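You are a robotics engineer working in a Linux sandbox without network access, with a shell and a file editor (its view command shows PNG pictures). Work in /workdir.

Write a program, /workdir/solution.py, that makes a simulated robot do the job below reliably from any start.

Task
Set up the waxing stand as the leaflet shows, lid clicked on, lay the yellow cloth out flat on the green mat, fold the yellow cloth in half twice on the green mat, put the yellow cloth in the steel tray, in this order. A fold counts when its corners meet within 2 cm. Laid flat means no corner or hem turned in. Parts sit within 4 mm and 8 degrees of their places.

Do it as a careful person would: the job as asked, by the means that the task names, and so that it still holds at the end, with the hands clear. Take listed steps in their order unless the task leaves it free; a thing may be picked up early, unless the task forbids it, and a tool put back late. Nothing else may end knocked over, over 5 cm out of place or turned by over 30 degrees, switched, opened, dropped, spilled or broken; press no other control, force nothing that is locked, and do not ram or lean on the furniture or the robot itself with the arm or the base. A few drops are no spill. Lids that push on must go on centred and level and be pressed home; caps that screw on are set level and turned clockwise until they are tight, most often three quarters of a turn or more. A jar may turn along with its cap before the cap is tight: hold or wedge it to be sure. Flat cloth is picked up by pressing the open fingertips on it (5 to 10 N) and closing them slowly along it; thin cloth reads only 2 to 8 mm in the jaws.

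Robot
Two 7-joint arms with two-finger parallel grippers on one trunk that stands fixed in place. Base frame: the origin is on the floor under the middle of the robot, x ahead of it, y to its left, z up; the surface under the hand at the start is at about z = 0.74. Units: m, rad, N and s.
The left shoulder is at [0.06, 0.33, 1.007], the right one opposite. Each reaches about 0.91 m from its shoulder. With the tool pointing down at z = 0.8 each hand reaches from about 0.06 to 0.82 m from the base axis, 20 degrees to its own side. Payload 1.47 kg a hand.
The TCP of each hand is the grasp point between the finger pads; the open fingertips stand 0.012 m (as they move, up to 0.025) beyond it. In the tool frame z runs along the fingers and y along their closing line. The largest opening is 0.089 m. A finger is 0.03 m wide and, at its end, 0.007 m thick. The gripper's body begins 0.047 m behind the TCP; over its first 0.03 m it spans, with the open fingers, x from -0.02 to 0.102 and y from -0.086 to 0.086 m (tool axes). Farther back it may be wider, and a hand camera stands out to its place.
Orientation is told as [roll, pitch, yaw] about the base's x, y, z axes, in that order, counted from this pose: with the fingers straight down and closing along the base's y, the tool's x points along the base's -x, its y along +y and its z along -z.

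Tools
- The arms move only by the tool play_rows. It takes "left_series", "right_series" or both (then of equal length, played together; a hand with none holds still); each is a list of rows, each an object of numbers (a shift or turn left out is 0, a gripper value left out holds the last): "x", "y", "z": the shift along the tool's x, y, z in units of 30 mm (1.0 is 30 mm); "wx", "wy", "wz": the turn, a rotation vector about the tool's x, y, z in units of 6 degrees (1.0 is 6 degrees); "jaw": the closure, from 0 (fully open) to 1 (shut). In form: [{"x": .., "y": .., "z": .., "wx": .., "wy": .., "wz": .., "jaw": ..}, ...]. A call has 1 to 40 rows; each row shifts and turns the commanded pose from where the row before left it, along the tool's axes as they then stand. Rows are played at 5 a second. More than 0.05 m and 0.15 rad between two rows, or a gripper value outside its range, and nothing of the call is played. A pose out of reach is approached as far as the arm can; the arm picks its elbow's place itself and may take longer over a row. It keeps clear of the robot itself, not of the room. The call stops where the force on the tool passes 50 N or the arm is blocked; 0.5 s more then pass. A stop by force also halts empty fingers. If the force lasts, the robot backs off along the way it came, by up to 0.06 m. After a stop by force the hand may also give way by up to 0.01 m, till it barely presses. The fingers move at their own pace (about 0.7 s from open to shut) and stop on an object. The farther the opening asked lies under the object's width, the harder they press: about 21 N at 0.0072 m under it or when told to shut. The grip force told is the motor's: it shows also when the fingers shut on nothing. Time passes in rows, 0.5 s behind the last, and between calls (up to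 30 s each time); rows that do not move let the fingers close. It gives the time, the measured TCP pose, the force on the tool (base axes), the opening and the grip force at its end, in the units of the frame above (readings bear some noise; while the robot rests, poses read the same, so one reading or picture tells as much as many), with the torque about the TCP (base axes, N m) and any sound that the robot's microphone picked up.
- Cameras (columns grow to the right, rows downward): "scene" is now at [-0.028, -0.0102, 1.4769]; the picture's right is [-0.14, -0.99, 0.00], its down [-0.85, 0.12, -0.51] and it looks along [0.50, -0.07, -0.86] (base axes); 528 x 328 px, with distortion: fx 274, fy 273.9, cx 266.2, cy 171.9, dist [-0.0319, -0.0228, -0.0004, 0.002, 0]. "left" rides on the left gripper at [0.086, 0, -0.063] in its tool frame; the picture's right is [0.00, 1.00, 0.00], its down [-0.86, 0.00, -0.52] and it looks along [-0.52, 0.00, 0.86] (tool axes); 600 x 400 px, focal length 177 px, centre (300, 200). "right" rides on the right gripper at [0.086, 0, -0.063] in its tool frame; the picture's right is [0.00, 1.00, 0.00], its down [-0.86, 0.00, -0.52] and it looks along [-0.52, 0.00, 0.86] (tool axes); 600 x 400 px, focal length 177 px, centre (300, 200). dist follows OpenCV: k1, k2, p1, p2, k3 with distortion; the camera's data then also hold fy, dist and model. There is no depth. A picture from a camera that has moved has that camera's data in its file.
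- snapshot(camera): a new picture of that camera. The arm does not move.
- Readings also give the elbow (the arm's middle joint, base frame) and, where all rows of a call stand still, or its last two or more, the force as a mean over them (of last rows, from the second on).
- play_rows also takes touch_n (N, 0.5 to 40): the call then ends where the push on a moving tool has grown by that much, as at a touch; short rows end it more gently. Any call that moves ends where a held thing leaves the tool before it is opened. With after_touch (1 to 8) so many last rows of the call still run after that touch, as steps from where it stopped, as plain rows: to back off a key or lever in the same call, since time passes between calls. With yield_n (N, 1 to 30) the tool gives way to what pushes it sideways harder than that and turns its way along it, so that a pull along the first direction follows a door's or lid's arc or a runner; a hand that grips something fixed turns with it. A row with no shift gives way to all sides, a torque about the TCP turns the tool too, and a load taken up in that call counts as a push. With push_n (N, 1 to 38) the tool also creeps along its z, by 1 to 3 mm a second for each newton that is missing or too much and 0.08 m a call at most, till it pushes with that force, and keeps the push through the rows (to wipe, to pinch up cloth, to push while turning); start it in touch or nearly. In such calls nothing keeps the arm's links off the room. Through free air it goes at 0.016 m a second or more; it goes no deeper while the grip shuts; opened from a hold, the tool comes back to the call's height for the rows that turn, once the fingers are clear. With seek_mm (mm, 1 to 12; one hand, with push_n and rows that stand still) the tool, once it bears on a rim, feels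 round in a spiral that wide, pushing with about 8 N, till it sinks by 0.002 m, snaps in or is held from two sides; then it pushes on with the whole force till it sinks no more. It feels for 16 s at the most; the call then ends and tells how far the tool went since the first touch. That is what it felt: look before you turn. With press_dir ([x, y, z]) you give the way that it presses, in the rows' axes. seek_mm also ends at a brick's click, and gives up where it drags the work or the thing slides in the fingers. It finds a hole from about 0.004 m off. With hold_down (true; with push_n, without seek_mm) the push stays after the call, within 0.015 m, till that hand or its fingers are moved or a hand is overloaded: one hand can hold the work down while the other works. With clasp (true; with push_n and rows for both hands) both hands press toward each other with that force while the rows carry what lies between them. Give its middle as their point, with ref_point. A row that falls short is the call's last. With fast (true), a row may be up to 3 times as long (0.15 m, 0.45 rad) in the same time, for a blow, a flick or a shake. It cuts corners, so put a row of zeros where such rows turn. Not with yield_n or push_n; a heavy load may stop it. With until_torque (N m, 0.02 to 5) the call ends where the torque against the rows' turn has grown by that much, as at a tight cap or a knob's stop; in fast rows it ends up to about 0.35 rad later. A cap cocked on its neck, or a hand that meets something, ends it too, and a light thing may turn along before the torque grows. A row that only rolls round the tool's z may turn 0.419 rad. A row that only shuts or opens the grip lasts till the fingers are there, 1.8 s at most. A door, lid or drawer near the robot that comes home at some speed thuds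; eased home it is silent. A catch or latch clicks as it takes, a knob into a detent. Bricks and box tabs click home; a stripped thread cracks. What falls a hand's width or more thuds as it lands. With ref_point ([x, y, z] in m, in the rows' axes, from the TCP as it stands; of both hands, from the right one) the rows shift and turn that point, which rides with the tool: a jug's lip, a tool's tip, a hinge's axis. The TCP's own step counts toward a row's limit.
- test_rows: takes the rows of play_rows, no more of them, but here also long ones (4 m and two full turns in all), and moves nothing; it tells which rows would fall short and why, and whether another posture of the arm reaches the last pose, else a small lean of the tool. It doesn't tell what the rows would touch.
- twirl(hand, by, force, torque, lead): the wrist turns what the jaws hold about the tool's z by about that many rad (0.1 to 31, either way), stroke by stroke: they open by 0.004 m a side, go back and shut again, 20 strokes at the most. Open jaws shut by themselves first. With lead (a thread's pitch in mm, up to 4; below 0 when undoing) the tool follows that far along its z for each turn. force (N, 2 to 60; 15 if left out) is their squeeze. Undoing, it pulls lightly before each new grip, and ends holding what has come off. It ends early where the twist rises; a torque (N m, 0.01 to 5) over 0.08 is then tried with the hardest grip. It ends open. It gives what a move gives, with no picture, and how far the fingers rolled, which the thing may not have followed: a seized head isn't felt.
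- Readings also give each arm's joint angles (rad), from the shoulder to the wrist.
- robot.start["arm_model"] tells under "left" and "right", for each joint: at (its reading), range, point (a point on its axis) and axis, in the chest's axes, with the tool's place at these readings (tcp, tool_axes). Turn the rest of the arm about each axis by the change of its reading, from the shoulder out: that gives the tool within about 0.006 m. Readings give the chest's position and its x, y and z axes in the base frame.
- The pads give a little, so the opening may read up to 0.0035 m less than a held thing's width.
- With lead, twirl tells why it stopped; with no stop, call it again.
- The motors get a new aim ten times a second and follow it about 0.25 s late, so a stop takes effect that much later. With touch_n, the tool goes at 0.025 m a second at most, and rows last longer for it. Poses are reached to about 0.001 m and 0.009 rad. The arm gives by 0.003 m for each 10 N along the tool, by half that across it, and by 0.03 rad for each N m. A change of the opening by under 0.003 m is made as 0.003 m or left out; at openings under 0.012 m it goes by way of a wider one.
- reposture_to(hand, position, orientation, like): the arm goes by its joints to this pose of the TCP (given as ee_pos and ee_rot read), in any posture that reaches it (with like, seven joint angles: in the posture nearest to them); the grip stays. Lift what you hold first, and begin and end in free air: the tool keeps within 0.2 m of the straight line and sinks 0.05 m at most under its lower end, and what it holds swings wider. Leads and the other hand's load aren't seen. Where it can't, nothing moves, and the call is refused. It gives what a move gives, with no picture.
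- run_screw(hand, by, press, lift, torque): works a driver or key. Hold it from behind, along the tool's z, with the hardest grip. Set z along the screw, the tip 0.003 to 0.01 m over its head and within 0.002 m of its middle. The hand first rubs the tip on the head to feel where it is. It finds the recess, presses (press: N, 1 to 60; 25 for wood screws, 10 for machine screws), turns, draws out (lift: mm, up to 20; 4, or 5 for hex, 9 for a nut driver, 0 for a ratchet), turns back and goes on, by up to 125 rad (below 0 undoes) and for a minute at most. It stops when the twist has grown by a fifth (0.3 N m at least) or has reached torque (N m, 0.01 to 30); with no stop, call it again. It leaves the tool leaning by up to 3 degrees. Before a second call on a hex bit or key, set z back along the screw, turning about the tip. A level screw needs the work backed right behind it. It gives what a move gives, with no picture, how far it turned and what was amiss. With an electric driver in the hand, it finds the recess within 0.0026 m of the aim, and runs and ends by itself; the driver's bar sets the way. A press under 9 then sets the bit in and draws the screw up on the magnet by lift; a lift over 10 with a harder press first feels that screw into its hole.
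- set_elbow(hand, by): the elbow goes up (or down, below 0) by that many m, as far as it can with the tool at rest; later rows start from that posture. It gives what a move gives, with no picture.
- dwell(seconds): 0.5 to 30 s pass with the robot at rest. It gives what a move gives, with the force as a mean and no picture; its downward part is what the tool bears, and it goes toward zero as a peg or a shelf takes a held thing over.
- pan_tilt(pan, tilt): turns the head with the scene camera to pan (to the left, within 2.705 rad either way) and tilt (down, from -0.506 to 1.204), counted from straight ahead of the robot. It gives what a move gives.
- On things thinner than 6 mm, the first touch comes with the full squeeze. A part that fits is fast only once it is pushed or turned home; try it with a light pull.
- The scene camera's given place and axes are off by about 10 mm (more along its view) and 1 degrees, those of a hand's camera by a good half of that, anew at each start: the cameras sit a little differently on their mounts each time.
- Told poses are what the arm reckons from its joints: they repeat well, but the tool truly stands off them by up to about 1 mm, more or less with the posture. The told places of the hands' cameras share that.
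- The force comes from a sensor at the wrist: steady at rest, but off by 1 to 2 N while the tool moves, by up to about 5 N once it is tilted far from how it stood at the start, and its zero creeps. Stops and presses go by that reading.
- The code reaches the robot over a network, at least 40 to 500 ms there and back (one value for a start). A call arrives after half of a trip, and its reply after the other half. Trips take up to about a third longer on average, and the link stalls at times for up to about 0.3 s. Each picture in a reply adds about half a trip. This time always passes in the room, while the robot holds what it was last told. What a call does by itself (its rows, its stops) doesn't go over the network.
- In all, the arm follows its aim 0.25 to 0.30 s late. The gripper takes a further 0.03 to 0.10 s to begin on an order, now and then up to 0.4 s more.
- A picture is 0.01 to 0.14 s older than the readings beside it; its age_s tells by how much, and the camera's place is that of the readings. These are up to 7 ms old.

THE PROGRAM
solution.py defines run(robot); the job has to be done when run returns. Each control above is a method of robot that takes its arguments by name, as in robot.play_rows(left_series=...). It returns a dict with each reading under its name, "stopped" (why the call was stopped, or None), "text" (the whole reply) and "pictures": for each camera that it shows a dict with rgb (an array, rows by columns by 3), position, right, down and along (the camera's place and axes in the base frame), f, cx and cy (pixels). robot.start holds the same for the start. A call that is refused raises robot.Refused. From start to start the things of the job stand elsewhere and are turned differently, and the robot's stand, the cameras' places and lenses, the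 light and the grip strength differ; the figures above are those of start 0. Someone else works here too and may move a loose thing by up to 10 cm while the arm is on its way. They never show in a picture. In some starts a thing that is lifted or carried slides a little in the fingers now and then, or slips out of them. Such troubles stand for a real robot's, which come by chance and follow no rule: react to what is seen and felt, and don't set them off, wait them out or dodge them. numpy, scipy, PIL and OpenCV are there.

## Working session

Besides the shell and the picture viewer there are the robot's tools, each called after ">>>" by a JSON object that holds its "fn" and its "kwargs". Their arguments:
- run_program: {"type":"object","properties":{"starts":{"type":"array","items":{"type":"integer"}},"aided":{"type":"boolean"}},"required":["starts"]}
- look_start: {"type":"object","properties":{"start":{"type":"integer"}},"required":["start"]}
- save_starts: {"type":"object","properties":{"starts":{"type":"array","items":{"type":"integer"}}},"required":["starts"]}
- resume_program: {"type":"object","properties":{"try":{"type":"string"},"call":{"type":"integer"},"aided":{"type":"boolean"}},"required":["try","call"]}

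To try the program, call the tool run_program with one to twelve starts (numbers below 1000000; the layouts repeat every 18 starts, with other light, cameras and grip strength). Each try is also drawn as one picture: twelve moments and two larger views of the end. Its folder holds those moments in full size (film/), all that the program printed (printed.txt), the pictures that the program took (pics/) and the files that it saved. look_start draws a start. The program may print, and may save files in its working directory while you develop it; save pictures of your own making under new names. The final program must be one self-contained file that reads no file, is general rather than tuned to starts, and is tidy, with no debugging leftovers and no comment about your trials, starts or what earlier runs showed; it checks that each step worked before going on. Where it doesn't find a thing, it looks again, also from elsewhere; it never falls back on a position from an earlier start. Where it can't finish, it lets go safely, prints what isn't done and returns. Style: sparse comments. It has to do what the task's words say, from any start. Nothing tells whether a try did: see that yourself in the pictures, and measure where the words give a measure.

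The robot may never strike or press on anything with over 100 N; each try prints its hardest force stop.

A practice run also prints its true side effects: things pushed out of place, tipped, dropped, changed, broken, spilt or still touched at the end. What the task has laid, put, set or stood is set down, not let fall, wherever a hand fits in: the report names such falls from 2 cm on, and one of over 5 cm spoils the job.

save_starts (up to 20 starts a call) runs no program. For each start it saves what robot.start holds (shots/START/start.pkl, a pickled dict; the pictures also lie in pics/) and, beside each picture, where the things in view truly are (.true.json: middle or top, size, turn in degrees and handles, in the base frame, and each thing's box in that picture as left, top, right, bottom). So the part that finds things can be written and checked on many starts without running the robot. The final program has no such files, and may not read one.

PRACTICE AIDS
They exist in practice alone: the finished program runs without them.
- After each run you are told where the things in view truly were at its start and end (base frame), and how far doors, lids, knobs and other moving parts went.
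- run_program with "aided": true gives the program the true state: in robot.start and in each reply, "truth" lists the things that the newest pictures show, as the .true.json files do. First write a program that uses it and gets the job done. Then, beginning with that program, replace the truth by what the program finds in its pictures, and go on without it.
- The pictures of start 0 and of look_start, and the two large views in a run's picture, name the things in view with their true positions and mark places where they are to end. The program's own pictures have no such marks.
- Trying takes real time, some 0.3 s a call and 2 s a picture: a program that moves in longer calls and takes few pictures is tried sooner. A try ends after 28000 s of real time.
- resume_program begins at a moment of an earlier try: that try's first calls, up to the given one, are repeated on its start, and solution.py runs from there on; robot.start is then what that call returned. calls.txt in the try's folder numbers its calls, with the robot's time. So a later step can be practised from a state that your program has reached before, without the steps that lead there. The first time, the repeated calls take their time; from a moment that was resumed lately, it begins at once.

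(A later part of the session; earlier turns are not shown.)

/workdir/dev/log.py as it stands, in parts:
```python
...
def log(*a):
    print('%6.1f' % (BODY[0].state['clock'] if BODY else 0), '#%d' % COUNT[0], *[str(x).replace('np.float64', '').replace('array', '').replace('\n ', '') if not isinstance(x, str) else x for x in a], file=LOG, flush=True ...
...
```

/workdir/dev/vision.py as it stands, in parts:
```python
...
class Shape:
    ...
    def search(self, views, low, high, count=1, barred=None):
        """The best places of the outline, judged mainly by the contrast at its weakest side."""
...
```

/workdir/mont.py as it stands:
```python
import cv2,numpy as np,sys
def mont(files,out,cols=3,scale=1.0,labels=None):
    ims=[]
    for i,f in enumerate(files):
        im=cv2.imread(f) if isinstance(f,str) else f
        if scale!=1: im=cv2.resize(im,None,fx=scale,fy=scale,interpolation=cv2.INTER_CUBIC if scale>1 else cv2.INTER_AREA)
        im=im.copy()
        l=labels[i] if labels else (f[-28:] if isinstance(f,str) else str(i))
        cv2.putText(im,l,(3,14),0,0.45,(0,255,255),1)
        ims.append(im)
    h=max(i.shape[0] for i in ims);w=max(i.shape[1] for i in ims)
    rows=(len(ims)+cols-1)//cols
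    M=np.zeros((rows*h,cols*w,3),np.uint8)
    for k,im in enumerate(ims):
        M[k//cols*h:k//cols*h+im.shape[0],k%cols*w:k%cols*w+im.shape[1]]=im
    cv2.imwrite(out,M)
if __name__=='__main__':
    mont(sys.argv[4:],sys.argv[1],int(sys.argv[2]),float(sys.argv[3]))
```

>>> {"fn": "run_program", "kwargs": {"starts": [9,13,17,27,31,35,45,49,0,15,11,152], "aided": true}}

```text
start 9: the program ran to its end; ended at 420 s after 203 calls; force stops 0; side effects: none; picture: runs/122_start9/film.png
truly, at the start (base frame, m): wax pot middle [0.485, 0.148, 0.769], turned -152.0 degrees; felt dauber middle [0.293, 0.392, 0.777], turned 164.0 degrees; billet rest middle [0.426, 0.244, 0.767], turned 126.0 degrees; billet rest middle [0.558, 0.216, 0.767], turned 167.0 degrees; sample billet middle [0.392, 0.393, 0.752], turned 78.0 degrees; pot lid middle [0.371, 0.15, 0.748], turned 165.0 degrees; yellow cloth middle [0.448, -0.466, 0.763], its own corners [[0.429, -0.427, 0.745], [0.38, -0.544, 0.774], [0.447, -0.49, 0.774], [0.566, -0.39, 0.741]], 28% lying open; green mat top [0.385, -0.105, 0.743], turned -90.0 degrees; leaflet middle [0.729, 0.172, 0.873], turned -80.0 degrees; steel tray middle [0.418, -0.461, 0.752], turned -98.0 degrees
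truly, at the end (base frame, m): wax pot middle [0.485, 0.148, 0.769], turned -152.0 degrees; felt dauber middle [0.293, 0.392, 0.777], turned 164.0 degrees; billet rest middle [0.426, 0.244, 0.767], turned 126.0 degrees; billet rest middle [0.558, 0.216, 0.767], turned 167.0 degrees; sample billet middle [0.392, 0.393, 0.752], turned 78.0 degrees; pot lid middle [0.371, 0.15, 0.748], turned 165.0 degrees; yellow cloth middle [0.44, -0.132, 0.76], its own corners [[0.453, -0.079, 0.76], [0.475, -0.095, 0.789], [0.477, -0.191, 0.744], [0.466, -0.183, 0.744]], 16% lying open; green mat top [0.385, -0.105, 0.743], turned -90.0 degrees; wax tray top [0.42, -0.461, 0.744], turned -98.0 degrees; steel tray middle [0.42, -0.461, 0.752], turned -98.0 degrees; leaflet middle [0.729, 0.172, 0.873], turned -80.0 degrees

start 13: the program ran to its end; ended at 364 s after 189 calls; force stops 0; side effects: none; picture: runs/122_start13/film.png
truly, at the start (base frame, m): wax pot middle [0.39, 0.065, 0.769], turned 144.0 degrees; felt dauber middle [0.352, 0.239, 0.777], turned 171.0 degrees; billet rest middle [0.474, 0.129, 0.767], turned 16.0 degrees; billet rest middle [0.513, 0.044, 0.767], turned 92.0 degrees; sample billet middle [0.462, 0.292, 0.752], turned -26.0 degrees; pot lid middle [0.39, 0.167, 0.748], turned 93.0 degrees; yellow cloth middle [0.413, -0.595, 0.763], its own corners [[0.402, -0.554, 0.745], [0.33, -0.658, 0.774], [0.407, -0.618, 0.774], [0.544, -0.546, 0.741]], 28% lying open; green mat top [0.385, -0.205, 0.743], turned -90.0 degrees; wax tray top [0.385, -0.585, 0.744], turned -110.0 degrees; steel tray middle [0.385, -0.585, 0.752], turned -110.0 degrees; leaflet middle [0.706, 0.082, 0.873], turned -84.0 degrees
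truly, at the end (base frame, m): wax pot middle [0.39, 0.065, 0.769], turned 144.0 degrees; felt dauber middle [0.352, 0.239, 0.777], turned 171.0 degrees; billet rest middle [0.474, 0.129, 0.767], turned 16.0 degrees; billet rest middle [0.513, 0.044, 0.767], turned 92.0 degrees; sample billet middle [0.462, 0.292, 0.752], turned -26.0 degrees; pot lid middle [0.39, 0.167, 0.748], turned 93.0 degrees; yellow cloth middle [0.447, -0.219, 0.747], its own corners [[0.372, -0.145, 0.747], [0.369, -0.139, 0.745], [0.369, -0.142, 0.744], [0.376, -0.153, 0.744]], 26% lying open; green mat top [0.385, -0.205, 0.743], turned -90.0 degrees; wax tray top [0.385, -0.585, 0.744], turned -110.0 degrees; steel tray middle [0.385, -0.585, 0.752], turned -110.0 degrees; leaflet middle [0.706, 0.082, 0.873], turned -84.0 degrees

start 17: the program ran to its end; ended at 385 s after 180 calls; force stops 0; side effects: none; picture: runs/122_start17/film.png
truly, at the start (base frame, m): wax pot middle [0.663, 0.2, 0.769], turned -87.0 degrees; felt dauber middle [0.683, 0.424, 0.777], turned 177.0 degrees; billet rest middle [0.796, 0.21, 0.767], turned 28.0 degrees; billet rest middle [0.88, 0.437, 0.767], turned -88.0 degrees; sample billet middle [0.722, 0.504, 0.752], turned 179.0 degrees; pot lid middle [0.678, 0.349, 0.748], turned 13.0 degrees; yellow cloth middle [0.692, -0.397, 0.763], its own corners [[0.659, -0.37, 0.745], [0.662, -0.496, 0.774], [0.7, -0.42, 0.775], [0.769, -0.28, 0.741]], 28% lying open; green mat top [0.685, -0.055, 0.743], turned -90.0 degrees; wax tray top [0.663, -0.405, 0.744], turned -74.0 degrees
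truly, at the end (base frame, m): wax pot middle [0.663, 0.2, 0.769], turned -87.0 degrees; felt dauber middle [0.683, 0.424, 0.777], turned 177.0 degrees; billet rest middle [0.796, 0.21, 0.767], turned 28.0 degrees; billet rest middle [0.88, 0.437, 0.767], turned -88.0 degrees; sample billet middle [0.722, 0.504, 0.752], turned 179.0 degrees; pot lid middle [0.678, 0.349, 0.748], turned 13.0 degrees; yellow cloth middle [0.619, -0.07, 0.746], its own corners [[0.548, -0.003, 0.744], [0.543, 0.001, 0.747], [0.541, 0.007, 0.747], [0.547, 0.009, 0.746]], 27% lying open; green mat top [0.685, -0.055, 0.743], turned -90.0 degrees; wax tray top [0.663, -0.405, 0.744], turned -74.0 degrees; steel tray middle [0.663, -0.405, 0.752], turned -74.0 degrees

start 27: the program ran to its end; ended at 415 s after 219 calls; force stops 0; side effects: none; picture: runs/122_start27/film.png
truly, at the start (base frame, m): wax pot middle [0.485, 0.148, 0.769], turned -152.0 degrees; felt dauber middle [0.293, 0.392, 0.777], turned 164.0 degrees; billet rest middle [0.426, 0.244, 0.767], turned 126.0 degrees; billet rest middle [0.558, 0.216, 0.767], turned 167.0 degrees; sample billet middle [0.392, 0.393, 0.752], turned 78.0 degrees; pot lid middle [0.371, 0.15, 0.748], turned 165.0 degrees; yellow cloth middle [0.448, -0.466, 0.763], its own corners [[0.429, -0.427, 0.745], [0.38, -0.544, 0.774], [0.447, -0.49, 0.774], [0.566, -0.39, 0.741]], 28% lying open; green mat top [0.385, -0.105, 0.743], turned -90.0 degrees; wax tray top [0.418, -0.461, 0.744], turned -98.0 degrees; steel tray middle [0.418, -0.461, 0.752], turned -98.0 degrees; leaflet middle [0.729, 0.172, 0.873], turned -80.0 degrees
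truly, at the end (base frame, m): wax pot middle [0.485, 0.148, 0.769], turned -152.0 degrees; felt dauber middle [0.293, 0.392, 0.777], turned 164.0 degrees; billet rest middle [0.426, 0.244, 0.767], turned 126.0 degrees; billet rest middle [0.558, 0.216, 0.767], turned 167.0 degrees; sample billet middle [0.392, 0.393, 0.752], turned 78.0 degrees; pot lid middle [0.371, 0.15, 0.748], turned 165.0 degrees; yellow cloth middle [0.449, -0.116, 0.746], its own corners [[0.374, -0.041, 0.747], [0.37, -0.038, 0.745], [0.371, -0.041, 0.744], [0.375, -0.05, 0.744]], 26% lying open; green mat top [0.385, -0.105, 0.743], turned -90.0 degrees; wax tray top [0.418, -0.461, 0.744], turned -98.0 degrees; steel tray middle [0.418, -0.461, 0.752], turned -98.0 degrees

start 31: the program ran to its end; ended at 458 s after 213 calls; force stops 0; side effects: none; picture: runs/122_start31/film.png
truly, at the start (base frame, m): wax pot middle [0.39, 0.065, 0.769], turned 144.0 degrees; felt dauber middle [0.352, 0.239, 0.777], turned 171.0 degrees; billet rest middle [0.474, 0.129, 0.767], turned 16.0 degrees; billet rest middle [0.513, 0.044, 0.767], turned 92.0 degrees; sample billet middle [0.462, 0.292, 0.752], turned -26.0 degrees; pot lid middle [0.39, 0.167, 0.748], turned 93.0 degrees; yellow cloth middle [0.413, -0.596, 0.763], its own corners [[0.402, -0.554, 0.745], [0.33, -0.658, 0.774], [0.407, -0.619, 0.774], [0.544, -0.546, 0.741]], 28% lying open; green mat top [0.385, -0.205, 0.743], turned -90.0 degrees; wax tray top [0.385, -0.585, 0.744], turned -110.0 degrees; steel tray middle [0.385, -0.585, 0.752], turned -110.0 degrees; leaflet middle [0.706, 0.081, 0.873], turned -84.0 degrees
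truly, at the end (base frame, m): wax pot middle [0.39, 0.065, 0.769], turned 144.0 degrees; felt dauber middle [0.352, 0.239, 0.777], turned 171.0 degrees; billet rest middle [0.474, 0.129, 0.767], turned 16.0 degrees; billet rest middle [0.513, 0.044, 0.767], turned 92.0 degrees; sample billet middle [0.462, 0.292, 0.752], turned -26.0 degrees; pot lid middle [0.39, 0.167, 0.748], turned 93.0 degrees; yellow cloth middle [0.449, -0.211, 0.745], its own corners [[0.377, -0.053, 0.745], [0.378, -0.05, 0.745], [0.373, -0.369, 0.744], [0.375, -0.369, 0.745]], 51% lying open; green mat top [0.385, -0.205, 0.743], turned -90.0 degrees; wax tray top [0.385, -0.585, 0.744], turned -110.0 degrees; steel tray middle [0.385, -0.585, 0.752], turned -110.0 degrees; leaflet middle [0.706, 0.081, 0.873], turned -84.0 degrees

start 35: the program ran to its end; ended at 413 s after 194 calls; force stops 0; side effects: none; picture: runs/122_start35/film.png
truly, at the start (base frame, m): wax pot middle [0.663, 0.2, 0.769], turned -87.0 degrees; felt dauber middle [0.683, 0.424, 0.777], turned 177.0 degrees; billet rest middle [0.796, 0.21, 0.767], turned 28.0 degrees; billet rest middle [0.88, 0.437, 0.767], turned -88.0 degrees; sample billet middle [0.722, 0.504, 0.752], turned 179.0 degrees; pot lid middle [0.678, 0.349, 0.748], turned 13.0 degrees; yellow cloth middle [0.692, -0.397, 0.763], its own corners [[0.659, -0.37, 0.745], [0.662, -0.496, 0.774], [0.7, -0.42, 0.775], [0.769, -0.28, 0.741]], 28% lying open; green mat top [0.685, -0.055, 0.743], turned -90.0 degrees; wax tray top [0.663, -0.405, 0.744], turned -74.0 degrees; steel tray middle [0.663, -0.405, 0.752], turned -74.0 degrees
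truly, at the end (base frame, m): wax pot middle [0.663, 0.2, 0.769], turned -87.0 degrees; felt dauber middle [0.683, 0.424, 0.777], turned 177.0 degrees; billet rest middle [0.796, 0.21, 0.767], turned 28.0 degrees; billet rest middle [0.88, 0.437, 0.767], turned -88.0 degrees; sample billet middle [0.722, 0.504, 0.752], turned 179.0 degrees; pot lid middle [0.678, 0.349, 0.748], turned 13.0 degrees; yellow cloth middle [0.612, -0.068, 0.748], its own corners [[0.539, -0.006, 0.744], [0.536, 0.0, 0.747], [0.527, 0.004, 0.744], [0.533, 0.003, 0.744]], 26% lying open; green mat top [0.685, -0.055, 0.743], turned -90.0 degrees; wax tray top [0.663, -0.405, 0.744], turned -74.0 degrees; steel tray middle [0.663, -0.405, 0.752], turned -74.0 degrees

start 45: the program ran to its end; ended at 424 s after 233 calls; force stops 0; side effects: none; picture: runs/122_start45/film.png
truly, at the start (base frame, m): wax pot middle [0.485, 0.148, 0.769], turned -152.0 degrees; felt dauber middle [0.293, 0.392, 0.777], turned 164.0 degrees; billet rest middle [0.425, 0.244, 0.767], turned 126.0 degrees; billet rest middle [0.558, 0.216, 0.767], turned 167.0 degrees; sample billet middle [0.392, 0.393, 0.752], turned 78.0 degrees; pot lid middle [0.371, 0.15, 0.748], turned 165.0 degrees; yellow cloth middle [0.448, -0.466, 0.763], its own corners [[0.429, -0.427, 0.745], [0.38, -0.544, 0.774], [0.447, -0.489, 0.774], [0.566, -0.39, 0.741]], 28% lying open; green mat top [0.385, -0.105, 0.743], turned -90.0 degrees; wax tray top [0.419, -0.461, 0.744], turned -98.0 degrees; steel tray middle [0.419, -0.461, 0.752], turned -98.0 degrees; leaflet middle [0.729, 0.173, 0.873], turned -80.0 degrees
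truly, at the end (base frame, m): wax pot middle [0.485, 0.148, 0.769], turned -152.0 degrees; felt dauber middle [0.293, 0.392, 0.777], turned 164.0 degrees; billet rest middle [0.425, 0.244, 0.767], turned 126.0 degrees; billet rest middle [0.558, 0.216, 0.767], turned 167.0 degrees; sample billet middle [0.392, 0.393, 0.752], turned 78.0 degrees; pot lid middle [0.371, 0.15, 0.748], turned 165.0 degrees; yellow cloth middle [0.457, -0.126, 0.746], its own corners [[0.384, -0.044, 0.75], [0.383, -0.04, 0.745], [0.397, -0.043, 0.744], [0.394, -0.048, 0.744]], 27% lying open; green mat top [0.385, -0.105, 0.743], turned -90.0 degrees; wax tray top [0.419, -0.461, 0.744], turned -98.0 degrees; steel tray middle [0.419, -0.461, 0.752], turned -98.0 degrees; leaflet middle [0.729, 0.173, 0.873], turned -80.0 degrees

start 49: the program ran to its end; ended at 430 s after 233 calls; force stops 1, the hardest at 50 N; side effects: none; picture: runs/122_start49/film.png
truly, at the start (base frame, m): wax pot middle [0.39, 0.065, 0.769], turned 144.0 degrees; felt dauber middle [0.352, 0.239, 0.777], turned 171.0 degrees; billet rest middle [0.474, 0.129, 0.767], turned 16.0 degrees; billet rest middle [0.513, 0.044, 0.767], turned 92.0 degrees; sample billet middle [0.462, 0.292, 0.752], turned -26.0 degrees; pot lid middle [0.39, 0.167, 0.748], turned 93.0 degrees; yellow cloth middle [0.413, -0.596, 0.763], its own corners [[0.402, -0.554, 0.745], [0.33, -0.658, 0.774], [0.407, -0.619, 0.774], [0.544, -0.546, 0.741]], 28% lying open; green mat top [0.385, -0.205, 0.743], turned -90.0 degrees; wax tray top [0.385, -0.585, 0.744], turned -110.0 degrees; steel tray middle [0.385, -0.585, 0.752], turned -110.0 degrees; leaflet middle [0.706, 0.081, 0.873], turned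 -84.0 degrees
truly, at the end (base frame, m): wax pot middle [0.39, 0.065, 0.769], turned 144.0 degrees; felt dauber middle [0.352, 0.239, 0.777], turned 171.0 degrees; billet rest middle [0.474, 0.129, 0.767], turned 16.0 degrees; billet rest middle [0.513, 0.044, 0.767], turned 92.0 degrees; sample billet middle [0.462, 0.292, 0.752], turned -26.0 degrees; pot lid middle [0.39, 0.167, 0.748], turned 93.0 degrees; yellow cloth middle [0.452, -0.22, 0.746], its own corners [[0.383, -0.141, 0.744], [0.372, -0.138, 0.745], [0.377, -0.143, 0.746], [0.382, -0.153, 0.743]], 27% lying open; green mat top [0.385, -0.205, 0.743], turned -90.0 degrees; wax tray top [0.385, -0.585, 0.744], turned -110.0 degrees; steel tray middle [0.385, -0.585, 0.752], turned -110.0 degrees; leaflet middle [0.706, 0.081, 0.873], turned -84.0 degrees

start 0: the program ran to its end; ended at 354 s after 178 calls; force stops 0; side effects: none; picture: runs/122_start0/film.png
truly, at the start (base frame, m): wax pot middle [0.537, 0.386, 0.769], turned -16.0 degrees; felt dauber middle [0.383, 0.382, 0.777], turned -5.0 degrees; billet rest middle [0.43, 0.245, 0.767], turned 23.0 degrees; billet rest middle [0.6, 0.287, 0.767], turned -104.0 degrees; sample billet middle [0.55, 0.465, 0.752], turned 175.0 degrees; pot lid middle [0.51, 0.237, 0.748], turned -161.0 degrees; yellow cloth middle [0.429, -0.445, 0.763], its own corners [[0.423, -0.402, 0.745], [0.339, -0.497, 0.774], [0.42, -0.467, 0.774], [0.565, -0.412, 0.741]], 28% lying open; green mat top [0.435, -0.055, 0.743], turned -90.0 degrees; wax tray top [0.403, -0.431, 0.744], turned -117.0 degrees; steel tray middle [0.403, -0.431, 0.752], turned -117.0 degrees; leaflet middle [0.789, 0.153, 0.873], turned -90.0 degrees
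truly, at the end (base frame, m): wax pot middle [0.537, 0.386, 0.769], turned -16.0 degrees; felt dauber middle [0.383, 0.382, 0.777], turned -5.0 degrees; billet rest middle [0.43, 0.245, 0.767], turned 23.0 degrees; billet rest middle [0.6, 0.287, 0.767], turned -104.0 degrees; sample billet middle [0.55, 0.465, 0.752], turned 175.0 degrees; pot lid middle [0.51, 0.237, 0.748], turned -161.0 degrees; yellow cloth middle [0.398, -0.433, 0.747], its own corners [[0.354, -0.346, 0.755], [0.369, -0.333, 0.75], [0.363, -0.33, 0.745], [0.364, -0.334, 0.745]], 26% lying open; green mat top [0.435, -0.055, 0.743], turned -90.0 degrees; wax tray top [0.403, -0.431, 0.744], turned -117.0 degrees; steel tray middle [0.403, -0.431, 0.752], turned -117.0 degrees

start 15: the program ran to its end; ended at 557 s after 245 calls; force stops 0; side effects: none; picture: runs/122_start15/film.png
truly, at the start (base frame, m): wax pot middle [0.618, 0.297, 0.769], turned -79.0 degrees; felt dauber middle [0.806, 0.278, 0.777], turned -155.0 degrees; billet rest middle [0.751, 0.431, 0.767], turned -137.0 degrees; billet rest middle [0.618, 0.213, 0.767], turned -84.0 degrees; sample billet middle [0.627, 0.474, 0.752], turned 157.0 degrees; pot lid middle [0.714, 0.281, 0.748], turned 77.0 degrees; yellow cloth middle [0.678, -0.36, 0.763], its own corners [[0.659, -0.321, 0.745], [0.608, -0.437, 0.774], [0.676, -0.383, 0.774], [0.797, -0.286, 0.741]], 28% lying open; green mat top [0.635, -0.005, 0.743], turned -90.0 degrees; wax tray top [0.648, -0.355, 0.744], turned -99.0 degrees
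truly, at the end (base frame, m): wax pot middle [0.618, 0.297, 0.769], turned -79.0 degrees; felt dauber middle [0.806, 0.278, 0.777], turned -155.0 degrees; billet rest middle [0.751, 0.431, 0.767], turned -137.0 degrees; billet rest middle [0.618, 0.213, 0.767], turned -84.0 degrees; sample billet middle [0.627, 0.474, 0.752], turned 157.0 degrees; pot lid middle [0.714, 0.281, 0.748], turned 77.0 degrees; yellow cloth middle [0.527, -0.001, 0.746], its own corners [[0.615, 0.181, 0.744], [0.542, 0.125, 0.744], [0.46, -0.176, 0.747], [0.688, -0.124, 0.748]], 69% lying open; green mat top [0.635, -0.005, 0.743], turned -90.0 degrees; wax tray top [0.648, -0.355, 0.744], turned -99.0 degrees; steel tray middle [0.648, -0.355, 0.752], turned -99.0 degrees; leaflet middle [0.982, 0.374, 0.873], turned -94.0 degrees

start 11: the program ran to its end; ended at 448 s after 189 calls; force stops 0; side effects: none; picture: runs/122_start11/film.png
truly, at the start (base frame, m): wax pot middle [0.614, 0.203, 0.769], turned -5.0 degrees; felt dauber middle [0.618, 0.379, 0.777], turned 164.0 degrees; billet rest middle [0.637, 0.287, 0.767], turned -31.0 degrees; billet rest middle [0.711, 0.268, 0.767], turned 129.0 degrees; sample billet middle [0.748, 0.431, 0.752], turned -36.0 degrees; pot lid middle [0.711, 0.193, 0.748], turned 0.0 degrees; yellow cloth middle [0.639, -0.41, 0.763], its own corners [[0.602, -0.388, 0.745], [0.623, -0.513, 0.774], [0.651, -0.431, 0.774], [0.699, -0.283, 0.741]], 28% lying open; green mat top [0.585, -0.055, 0.743], turned -90.0 degrees; steel tray middle [0.612, -0.422, 0.752], turned -66.0 degrees
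truly, at the end (base frame, m): wax pot middle [0.614, 0.203, 0.769], turned -5.0 degrees; felt dauber middle [0.618, 0.379, 0.777], turned 164.0 degrees; billet rest middle [0.637, 0.287, 0.767], turned -31.0 degrees; billet rest middle [0.711, 0.268, 0.767], turned 129.0 degrees; sample billet middle [0.748, 0.431, 0.752], turned -36.0 degrees; pot lid middle [0.711, 0.193, 0.748], turned 0.0 degrees; yellow cloth middle [0.525, -0.069, 0.746], its own corners [[0.45, -0.002, 0.744], [0.448, 0.007, 0.752], [0.448, 0.007, 0.75], [0.457, 0.009, 0.747]], 26% lying open; green mat top [0.585, -0.055, 0.743], turned -90.0 degrees; wax tray top [0.612, -0.422, 0.744], turned -66.0 degrees; steel tray middle [0.612, -0.422, 0.752], turned -66.0 degrees

start 152: the program ran to its end; ended at 250 s after 147 calls; force stops 0; side effects: none; picture: runs/122_start152/film.png
truly, at the start (base frame, m): wax pot middle [0.471, 0.232, 0.769], turned -89.0 degrees; felt dauber middle [0.387, 0.569, 0.777], turned -8.0 degrees; billet rest middle [0.611, 0.266, 0.767], turned -148.0 degrees; billet rest middle [0.477, 0.403, 0.767], turned 87.0 degrees; sample billet middle [0.57, 0.505, 0.752], turned 125.0 degrees; pot lid middle [0.507, 0.325, 0.748], turned -149.0 degrees; yellow cloth middle [0.564, -0.359, 0.763], its own corners [[0.53, -0.333, 0.745], [0.536, -0.46, 0.774], [0.573, -0.382, 0.775], [0.639, -0.241, 0.741]], 28% lying open; green mat top [0.485, -0.005, 0.743], turned -90.0 degrees; wax tray top [0.535, -0.368, 0.744], turned -72.0 degrees; steel tray middle [0.535, -0.368, 0.752], turned -72.0 degrees
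truly, at the end (base frame, m): wax pot middle [0.371, 0.415, 0.777], turned -77.0 degrees; felt dauber middle [0.371, 0.416, 0.811], turned -9.0 degrees; billet rest middle [0.37, 0.235, 0.775], turned -90.0 degrees; billet rest middle [0.371, 0.325, 0.775], turned 90.0 degrees; sample billet middle [0.371, 0.279, 0.8], turned -90.0 degrees; pot lid middle [0.371, 0.415, 0.806], turned -114.0 degrees; yellow cloth middle [0.564, -0.359, 0.763], its own corners [[0.53, -0.333, 0.745], [0.536, -0.46, 0.774], [0.573, -0.382, 0.775], [0.639, -0.241, 0.741]], 28% lying open; green mat top [0.485, -0.005, 0.743], turned -90.0 degrees; wax tray top [0.535, -0.368, 0.744], turned -72.0 degrees; steel tray middle [0.535, -0.368, 0.752], turned -72.0 degrees
```

```bash
cd /workdir && ./st.sh 122; python3 f3.py 122 | grep -v "hang\|down"; grep -h "LOST\|toppled" runs/122_start152/log.txt | cut -c1-200; grep -n "passed its limit" -B6 -A4 runs/122_start49/log.txt | cut -c1-260
```

```text
== 122_start0 
  #66 rough 0.85/21 anew 0.91/27 tug 0.99/7 flat? 1.021 [3 8 2 5] [[-2 -3 -3][ 0 -1 -6]] True 
  #121 F1 0.5 [3, 4] over [-1 7 11 5] 0.518 FOLD2 0.26 max13 over [5 9 5 6] 0.264 TRAY 0.26 max21 rim -24 over [-2 -0 -0 -3] 0.245 DONE 354
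== 122_start11 
  #95 rough 0.88/22 anew 0.9/24 tug 1.0/6 flat? 1.032 [6 3 2 4] [[-3 -3 -5][-8 -5 -1]] True 
  #143 F1 0.51 [2, 5] over [ 5 6 11 7] 0.526 FOLD2 0.26 max13 over [ 5 10 6 6] 0.269 CRASH
== 122_start13 
  #75 rough 0.85/20 anew 0.89/25 tug 0.99/8 back 0.98/9 flat? 1.008 [3 5 4 5] [[ 3 0 3][ 1 1 -3]] True 
  #147 F1 0.5 [1, 2] over [-1 6 6 5] 0.515 FOLD2 0.26 max16 over [4 8 6 7] 0.272 CRASH
== 122_start15 
  #81 rough 0.83/14 anew 0.89/24 tug 0.99/7 flat? 1.026 [5 2 3 4] [[-3 -4 -5][-7 -3 -0]] True 
  #127 F1 0.51 [4, 4] over [4 6 8 5] 0.523 FOLD2 0.27 max15 over [14 9 5 6] 0.275 
  #245 rough 0.69/24 CRASH
== 122_start152 assembled
== 122_start17 
  #81 rough 0.85/23 anew 0.9/25 tug 1.0/4 flat? 1.019 [3 4 3 3] [[-2 -3 -1][-5 -2 0]] True 
  #139 F1 0.51 [2, 4] over [1 3 6 5] 0.513 FOLD2 0.27 max13 over [ 5 11 7 3] 0.268 CRASH
== 122_start27 
  #118 rough 0.83/19 anew 0.88/24 tug 0.97/15 back 0.99/15 flat? 1.021 [2 3 3 6] [[-7 -1 -6][-7 -3 -1]] True 
  #177 F1 0.51 [1, 3] over [3 7 9 6] 0.522 FOLD2 0.26 max13 over [6 8 8 6] 0.268 CRASH
== 122_start31 
  #139 rough 0.9/22 anew 0.93/25 tug 0.99/12 back 1.0/7 flat? 1.013 [4 5 5 5] [[-0 -3 -3][-3 -2 -1]] True 
  #213 F1 0.51 [2, 3] over [1 6 7 4] 0.515 CRASH
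== 122_start35 
  #107 rough 0.83/13 anew 0.9/24 tug 1.0/6 flat? 1.026 [4 2 4 4] [[-5 -0 -3][-6 -3 -0]] True 
  #157 F1 0.51 [1, 5] over [1 6 9 7] 0.519 FOLD2 0.26 max16 over [2 1 6 0] 0.265 CRASH
== 122_start45 
  #134 rough 0.86/18 anew 0.89/26 tug 1.0/6 back 1.0/6 flat? 1.024 [2 4 2 4] [[-5 -4 0][-4 -2 -1]] True 
  #194 F1 0.5 [4, 4] over [4 7 9 3] 0.52 FOLD2 0.27 max14 over [ 8 16 8 -3] 0.274 CRASH
== 122_start49 
  #117 rough 0.87/20 FORCE anew 0.89/22 tug 0.99/11 back 1.0/5 flat? 1.019 [4 2 3 3] [[-2 1 -4][-5 -3 -3]] True 
  #181 F1 0.51 [1, 2] over [4 3 7 4] 0.515 FOLD2 0.27 max18 over [ 5 11 7 1] 0.269 CRASH
== 122_start9 
  #73 rough 0.82/21 anew 0.9/24 tug 0.98/6 back 1.0/5 flat? 1.034 [1 3 4 4] [[-6 -4 -5][-5 -4 -5]] True slipped fold_once the cloth slipped out of the fingers 
  #130 F1 0.15 [12, 48] missed open_up 
  #203 rough 0.16/51 CRASH
122_start0 [] ] right 0.1 
   before (  1, 157,  6) (  3, 158,  4) ( -2,-158,  4) ( -4,-158,  1)
        [0.0032, 0.0021]   left [148 145]   right [156 156]
   fold2  (  4,   3,  9) (  1,   3,  5) ( -2,  -6,  1) ( -5,   1,  1) max 13  [5. 9. 5. 6.] 0.264
   tray   ( -8, -10, 12) (  7,   3,  7) (  2,   2,  2) (  1,   6,  2) max 21  [-2. -0. -0. -3.] 0.245
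122_start11 [] ] left 0.1 
   before ( -1, 159,  4) (  0, 158,  2) ( -1,-160,  5) (  1,-158,  1)
        [0.0031, 0.0016]   left [149 144]   right [142 145]
   fold2  ( -3,   2,  9) ( -3,   2,  7) ( -1,  -7,  1) (  6,   4,  4) max 13  [ 5. 10.  6.  6.] 0.269
122_start13 [] ] left 0.1 
   before (  0, 159,  2) (  0, 159,  1) (  1,-159,  2) ( -1,-160,  1)
        [0.0023, 0.002]   left [153 154]   right [147 144]
   fold2  (  1,   0,  4) ( -2,   6,  2) (  5,  -8,  1) ( -2,   3,  1) max 16  [4. 8. 6. 7.] 0.272
122_start15 [] ] left 0.1 
   before ( -2, 158,  4) (  0, 158,  1) ( -1,-160,  5) (  2,-157,  4)
        [0.0027, 0.0015]   left [146 147]   right [143 146]
   fold2  ( -2,   3,  8) ( -7,   4,  1) (  2,  -8,  1) (  7,   3,  1) max 15  [14.  9.  5.  6.] 0.275
122_start17 [] ] left 0.1 
   before (  3, 160,  2) (  5, 156,  1) ( -5,-158,  1) ( -3,-158,  1)
        [0.0024, 0.002]   left [138 150]   right [142 146]
   fold2  ( -2,  -2,  4) ( -4,   4,  4) (  3,  -6,  1) (  2,   6,  3) max 13  [ 5. 11.  7.  3.] 0.268
122_start27 [] ] right 0.1 
   before (  2, 159,  2) (  2, 159,  1) (  0,-159,  2) ( -3,-160,  1)
        [0.0035, 0.0019]   left [148 144]   right [151 153]
   fold2  (  2,   1,  4) ( -3,   4,  2) (  3,  -8,  1) ( -2,   1,  1) max 13  [6. 8. 8. 6.] 0.268
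122_start35 [] ] left 0.1 
   before (  0, 158,  1) (  1, 159,  1) ( -2,-160,  3) (  0,-156,  1)
        [0.0028, 0.0012]   left [149 150]   right [141 155]
   fold2  (  2,   0,  4) ( -7,   4,  1) (  5,  -6,  1) ( -1,   3,  1) max 16  [2. 1. 6. 0.] 0.265
122_start45 [] ] right 0.1 
   before (  0, 159,  5) (  0, 160,  1) (  2,-160,  4) (  0,-158,  1)
        [0.0032, 0.002]   left [150 146]   right [147 155]
   fold2  ( -6,   0,  7) ( -7,   4,  2) (  4,  -4,  1) (  7,   1,  1) max 14  [ 8. 16.  8. -3.] 0.274
122_start49 [] ] left 0.1 
   before (  2, 159,  2) (  1, 159,  1) (  0,-158,  2) ( -1,-160,  1)
        [0.0023, 0.0017]   left [146 147]   right [146 146]
   fold2  ( -2,   1,  3) ( -7,   6,  2) (  3,  -9,  0) (  4,   3,  1) max 18  [ 5. 11.  7.  1.] 0.269
45- 234.0 #121   imbalance [0.28 0.55] [(9.2), (7.3)]
46- 235.6 #122   imbalance [0.28 0.46] [(8.4), (7.8)]
47- 237.2 #123   imbalance [-0.1  -0.49] [(8.1), (11.2)]
48- 238.7 #124   imbalance [-0.26 -0.38] [(7.8), (10.7)]
49- 240.2 #125   imbalance [-0.32  0.25] [(7.7), (7.3)]
50- 241.8 #126   imbalance [0.2  0.06] [(8.1), (10.5)]
51: 246.6 #127    >> play_rows ['stopped in row 10 (right hand): the force on the tool passed its limit at 50 N (the readings are from after the stop); the commanded pose is now the measured one']
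52- 246.6 #127       was left (([ 0.49,  0.46,  0.44,  2.12, -0.31,  0.63, -0.48]), ([ 0.3615, -0.0671,  0.7681])) now [ 0.49  0.45  0.44  2.12 -0.32  0.62 -0.48] [ 0.3619 -0.0685  0.7693] [ 0.0025 -0.0082] [ 0.8 -0.1  0.3]
53- 246.6 #127       was right (([ 0.08, -0.16, -0.16,  2.92, -0.05,  0.39, -1.57]), ([ 0.3386, -0.3449,  0.7687])) now [ 0.08 -0.17 -0.15  2.92 -0.07  0.39 -1.55] [ 0.3376 -0.3451  0.7692] [-0.005   0.0001] [-15.1  -0.5  49.1]
54- 246.6 #127 pinched [(([ 0.3619, -0.0685,  0.7693]), ([ 0.  , -0.01]), 0.0021), (([ 0.3376, -0.3451,  0.7692]), ([-0.,  0.]), 0.0021)]
55- 247.9 #128 lifted [0.0021, 0.0021]
```

```bash
cd /workdir && sed -n '/flat?/,$p' runs/122_start9/log.txt | grep -v "elbow\|zero" | cut -c1-220 | head -70; python3 - <<'E'
import glob,re
out=[]
for f in sorted(glob.glob('runs/1[012]*_start*/log.txt')):
    last=None
    for l in open(f):
        m=re.search(r'STAGE (fold2|fold1|tray) open ([\d.]+) (\[.*?\])',l)
        if m: last=(m.group(1),eval(m.group(3)))
        m=re.search(r'STAGE over \[(.*?)\] ([\d.]+)',l)
        if m and last and last[0]=='fold2':
            o=[float(v) for v in m.group(1).split()]; out.append((max(o),min(o),float(m.group(2)),max(last[1]),f[5:17])); last=None
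for o in sorted(out):
    if o[0]>=10 or o[3]>17: print(o)
print(len(out))
E
```

```text
 212.7 #111 flat? 1.034 [1. 3. 4. 4.] [[-6. -4. -5.][-5. -4. -5.]] True
 218.9 #114   imbalance [ 0.28 -0.65] [(8.9), (10.2)]
 220.3 #115   imbalance [0.41 0.08] [(9.1), (9.0)]
 221.7 #116   imbalance [0.42 0.13] [(9.0), (9.0)]
 223.2 #117   imbalance [0.02 0.06] [(9.9), (8.9)]
 230.8 #118 pinched [(([0.4274, 0.0318, 0.7692]), ([-0.  , -0.01]), 0.0059), (([ 0.4241, -0.2604,  0.7689]), ([-0.01, -0.  ]), 0.0017)]
 232.1 #119 lifted [0.002, 0.0017]
 232.1 #119    TRUE  [[0.282, 0.049, 0.745], [0.571, 0.043, 0.744], [0.566, -0.277, 0.744], [0.274, -0.27, 0.744]] open 0.92 top 0.762 d01 12 23 30 02 13 [289, 320, 292, 319, 432, 431]
 232.1 #120   lengths left [143. 148.]
 232.1 #120    TRUE  [[0.282, 0.049, 0.745], [0.571, 0.043, 0.744], [0.566, -0.276, 0.744], [0.274, -0.271, 0.744]] open 0.92 top 0.762 d01 12 23 30 02 13 [289, 319, 292, 320, 432, 432]
 232.1 #121   lengths right [143. 149.]
 232.1 #121    TRUE  [[0.282, 0.049, 0.745], [0.571, 0.043, 0.744], [0.566, -0.276, 0.744], [0.274, -0.271, 0.744]] open 0.92 top 0.763 d01 12 23 30 02 13 [289, 319, 292, 320, 432, 432]
 235.1 #122 STAGE slipped fold_once the cloth slipped out of the fingers
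 236.5 #123    >> play_rows ['stopped in row 5 (right hand): the held thing left the tool; the commanded pose is now the measured one']
 246.5 #130 survey 0.157 True blunt [27.  5. 32. 25.] sides [160. 105. 120.  71.]
 246.5 #130    TRUE  [[0.429, -0.051, 0.761], [0.473, -0.063, 0.747], [0.42, -0.228, 0.744], [0.41, -0.222, 0.745]] open 0.15 top 0.799 d01 12 23 30 02 13 [48, 173, 12, 173, 178, 171]
 246.5 #130 STAGE fold1 open 0.15 [48, 173, 12, 173, 178, 171] xy [46, 173, 12, 172, 177, 171] z [17, 3, 0, 1] top 55
 252.7 #134 heap [ 0.4171 -0.4627 -0.1237] [ 0.4472 -0.2223] [-0.438  0.899] [ 0.4283 -0.1837] 0.16513981770751957 True
 265.1 #138   imbalance [1.] [(9.8)]
 266.5 #139   imbalance [0.53] [(9.2)]
 267.9 #140   imbalance [0.06] [(9.1)]
 275.4 #141 pinched [(([ 0.4312, -0.1829,  0.7712]), ([-0.03,  0.01]), 0.0076)]
 276.6 #142 lifted [0.0039]
 276.6 #142    TRUE  [[0.428, -0.054, 0.76], [0.473, -0.062, 0.744], [0.425, -0.227, 0.744], [0.399, -0.217, 0.744]] open 0.15 top 0.8 d01 12 23 30 02 13 [48, 172, 28, 166, 174, 172]
 276.6 #142 trail -5.05 -5.05
 291.9 #149 trailed
 291.9 #149    TRUE  [[0.425, -0.367, 0.772], [0.469, -0.353, 0.769], [0.444, -0.484, 0.764], [0.432, -0.497, 0.784]] open 0.11 top 0.86 d01 12 23 30 02 13 [46, 133, 27, 131, 119, 149]
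 301.9 #155 heap [ 0.419  -0.4615 -0.1237] [ 0.477  -0.3332] [-0.323  -0.9464] [ 0.4647 -0.3691] -0.011741033876838378 True
 313.2 #158   imbalance [-0.15] [(7.4)]
 321.1 #159 pinched [(([ 0.4671, -0.3684,  0.7899]), ([ 0., -0.]), 0.0028)]
 322.3 #160 lifted [0.0031]
 322.3 #160    TRUE  [[0.452, -0.358, 0.755], [0.469, -0.346, 0.786], [0.44, -0.502, 0.745], [0.443, -0.509, 0.746]] open 0.14 top 0.799 d01 12 23 30 02 13 [37, 164, 8, 152, 145, 170]
 322.3 #160 trail -1.69 -3.2
 339.5 #167 trailed
 339.5 #167    TRUE  [[0.454, -0.448, 0.799], [0.462, -0.464, 0.828], [0.469, -0.359, 0.769], [0.465, -0.359, 0.768]] open 0.16 top 0.837 d01 12 23 30 02 13 [34, 121, 4, 95, 95, 121]
 350.3 #172 trail -3.2 -3.6
 367.2 #179 trailed
 367.2 #179    TRUE  [[0.457, -0.458, 0.797], [0.46, -0.473, 0.828], [0.444, -0.357, 0.761], [0.449, -0.359, 0.758]] open 0.13 top 0.837 d01 12 23 30 02 13 [35, 135, 6, 107, 108, 134]
 378.0 #184 trail -3.6 -2.9
 395.1 #191 trailed
 395.1 #191    TRUE  [[0.451, -0.445, 0.799], [0.464, -0.457, 0.829], [0.471, -0.358, 0.77], [0.478, -0.362, 0.766]] open 0.16 top 0.837 d01 12 23 30 02 13 [35, 115, 9, 93, 94, 115]
 405.7 #196 STAGE missed open_up
 419.6 #203 survey 0.174 True blunt [ 4. 23. 31.  8.] sides [103. 127.  86. 138.]
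 419.6 #203    TRUE  [[0.453, -0.079, 0.76], [0.475, -0.095, 0.789], [0.477, -0.191, 0.744], [0.466, -0.183, 0.744]] open 0.16 top 0.795 d01 12 23 30 02 13 [40, 106, 14, 106, 116, 99]
 419.6 #203 STAGE rough open 0.16 [40, 106, 14, 106, 116, 99] xy [27, 96, 14, 105, 115, 88] z [16, 45, 0, 0] top 51
 419.6 #203 CRASH Traceback (most recent call last):
  File "solution.py", line 1929, in run
    try: f(robot)
         ~^^^^^^^
  File "solution.py", line 2010, in run
    c.finish(); log('STAGE DONE',round(b.state['clock']))
    ~~~~~~~~^^
  File "solution.py", line 1851, in finish
    seen, done = self.fold_twice(self.lay_out(seen))
                                 ~~~~~~~~~~~~^^^^^^
  File "solution.py", line 1819, in lay_out
    laid = self.attempt(self.open_up, bool(seen) and openings % 2 == 0)
  File "solution.py", line 1780, in attempt
    if self.body.state['clock'] > LIMIT[0]: raise Trouble('time')
                                            ^^^^^^^^^^^^^^^^^^^^^
<run_path>.Trouble: time

(-40.0, -106.0, 0.093, 40, '110_start9/l')
(2.0, -24.0, 0.477, 299, '115_start5/l')
(4.0, -8.0, 0.497, 303, '110_start3/l')
(6.0, -137.0, 0.119, 44, '110_start0/l')
(6.0, -2.0, 0.268, 68, '110_start3/l')
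(6.0, 1.0, 0.26, 22, '115_start8/l')
(8.0, -3.0, 0.263, 20, '110_start10/')
(8.0, 5.0, 0.267, 19, '115_start1/l')
(9.0, -6.0, 0.264, 21, '114_start11/')
(9.0, 2.0, 0.275, 22, '115_start17/')
(10.0, 3.0, 0.272, 14, '120_start135')
(10.0, 3.0, 0.274, 16, '121_start148')
(10.0, 5.0, 0.269, 13, '122_start11/')
(11.0, 1.0, 0.269, 18, '122_start49/')
(11.0, 2.0, 0.268, 24, '114_start0/l')
(11.0, 3.0, 0.268, 13, '122_start17/')
(11.0, 4.0, 0.269, 18, '112_start117')
(12.0, -1.0, 0.263, 25, '110_start2/l')
(12.0, -0.0, 0.265, 10, '120_start129')
(12.0, 1.0, 0.275, 14, '115_start9/l')
(12.0, 2.0, 0.276, 22, '115_start17/')
(12.0, 6.0, 0.272, 16, '120_start137')
(14.0, -4.0, 0.268, 26, '115_start11/')
(14.0, 1.0, 0.261, 12, '120_start137')
(14.0, 4.0, 0.276, 17, '115_start9/l')
(14.0, 5.0, 0.275, 15, '122_start15/')
(16.0, -3.0, 0.274, 14, '122_start45/')
(16.0, -1.0, 0.267, 33, '110_start5/l')
(16.0, 1.0, 0.275, 19, '114_start9/l')
(16.0, 3.0, 0.278, 23, '114_start9/l')
(17.0, 1.0, 0.27, 17, '114_start17/')
(17.0, 3.0, 0.27, 23, '114_start17/')
(18.0, -18.0, 0.266, 32, '114_start13/')
(18.0, -2.0, 0.289, 53, '120_start135')
(18.0, 4.0, 0.291, 34, '115_start0/l')
(18.0, 5.0, 0.291, 30, '115_start0/l')
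(20.0, -3.0, 0.284, 31, '114_start3/l')
(20.0, -1.0, 0.28, 41, '120_start131')
(20.0, 0.0, 0.275, 25, '115_start11/')
(20.0, 3.0, 0.284, 42, '115_start10/')
(22.0, -5.0, 0.277, 36, '120_start131')
(23.0, -6.0, 0.285, 35, '114_start3/l')
(24.0, -0.0, 0.282, 41, '115_start10/')
(27.0, -4.0, 0.288, 47, '115_start13/')
(27.0, 3.0, 0.285, 30, '121_start150')
(29.0, 0.0, 0.287, 46, '115_start13/')
(35.0, -7.0, 0.284, 37, '114_start15/')
(35.0, -1.0, 0.322, 99, '112_start112')
(45.0, -19.0, 0.335, 145, '114_start10/')
(51.0, -9.0, 0.322, 106, '115_start3/l')
(53.0, -10.0, 0.318, 146, '115_start2/l')
(59.0, -31.0, 0.295, 209, '116_start3/l')
(80.0, -6.0, 0.331, 132, '112_start125')
74
```

```bash
cd /workdir && grep -B3 -A9 " stow " runs/122_start0/log.txt | cut -c1-200; python3 - <<'E'
import glob,cv2,numpy as np,re
from mont import mont
fs=sorted(glob.glob('runs/122_start0/pics/*_right.png'))[-4:]+sorted(glob.glob('runs/122_start0/pics/*_left.png'))[-1:]
mont(fs+[sorted(glob.glob('runs/122_start0/film/*'))[-1]],'v/m.png',3,1)
for f in sorted(glob.glob('runs/1[12]*_start*/log.txt')):
    L=open(f).read().split('\n')
    for i,l in enumerate(L):
        if re.search(r'#\d+ stow ',l):
            pre=[x for x in L[:i] if 'TRUE' in x and '[[' in x][-1]
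            post=[x for x in L[i:i+25] if 'TRUE' in x and '[[' in x]
            w=[x.split('lifted')[1] for x in L[i:i+25] if 'lifted' in x]
            tray=[x for x in L[i:i+25] if 'STAGE tray' in x]
            if not tray or len(post)<2: continue
            C=[np.array(eval(re.search(r'\[\[.*?\]\]',x).group(0))) for x in (pre,post[0],post[-1])]
            if np.ptp(C[0],axis=0).max()>0.025: continue
            tr=[x for x in L[:i] if re.search(r'#\d+ tray ',x)][-1]
            yaw=float(re.search(r'\[(.*?)\]',tr).group(1).split()[2])
            R=np.array([[np.cos(yaw),np.sin(yaw),0],[-np.sin(yaw),np.cos(yaw),0],[0,0,1]])
            C[2]=C[2]@R.T
            o=np.argsort(-C[0][:,2]-0.00001*np.arange(4))
            def s(c):
                c=(c-np.r_[c.mean(0)[:2],0.743])*1000
                return ' '.join('(%3d,%3d,%2d)'%tuple(np.rint(v)) for v in c[o])+' %2d'%max(np.linalg.norm(a-b) for a in c for b in c)
            print(f[5:17],w[:1],'%3d'%np.degrees(yaw),' | '.join(s(c) for c in C))
E
```

```text
 320.0 #161 STAGE over [5. 9. 5. 6.] 0.264
 326.2 #163    elbow right 0.1 play_rows
 327.6 #165 tray [ 0.4012 -0.4336 -0.474 ] 0.3819405868649483 [([0.403, -0.431, 0.752], -117.0)]
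 327.6 #165 stow [ 0.4718 -0.1511] [0.4755 0.0111]
 332.4 #166   zero [([[ 0.  , -0.3 ,  0.  ],      [ 0.03,  0.  ,  0.  ]])]
 338.4 #169 pinched [(([ 0.4738, -0.1204,  0.7692]), ([0.  , 0.09]), 0.0063)]
 339.7 #170 lifted [0.0032]
 339.7 #170    TRUE  [[0.404, 0.012, 0.752], [0.403, 0.016, 0.748], [0.396, 0.012, 0.744], [0.398, 0.002, 0.744]] open 0.24 top 0.781 d01 12 23 30 02 13 [6, 9, 10, 14, 11, 15]
 353.6 #178    TRUE  [[0.354, -0.346, 0.755], [0.369, -0.333, 0.75], [0.363, -0.33, 0.745], [0.364, -0.334, 0.745]] open 0.26 top 0.762 d01 12 23 30 02 13 [20, 8, 4, 19, 21, 7]
 353.6 #178 STAGE tray open 0.26 [20, 8, 4, 19, 21, 7] xy [20, 7, 4, 16, 18, 5] z [11, 6, 1, 1] top 18
 353.6 #178 STAGE rim -24
 353.6 #178 STAGE over [-2. -0. -0. -3.] 0.245
 353.6 #178 STAGE DONE 354
110_start10/ [' [0.0024]']   0 (  3,-13, 1) ( -7,  3, 1) ( -6,  5, 1) ( 10,  5, 1) 19 | (  3,-14, 1) ( -8,  4, 1) ( -6,  4, 1) ( 10,  6, 1) 21 | (  3,-14, 1) ( -8,  4, 1) ( -6,  4, 1) ( 10,  6, 1) 21
110_start2/l [' [0.002]']  17 (  8,  8, 3) (  2,  5, 2) (-11,  4, 1) (  1,-16, 0) 25 | (  7,  5, 3) (  2,  6, 2) (-11,  5, 1) (  1,-17, 0) 25 | (  8,  3, 3) (  4,  5, 2) ( -9,  8, 1) ( -4,-16, 0) 25Traceback (most recent call last):
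  File "<stdin>", line 16, in <module>
IndexError: list index out of range
```

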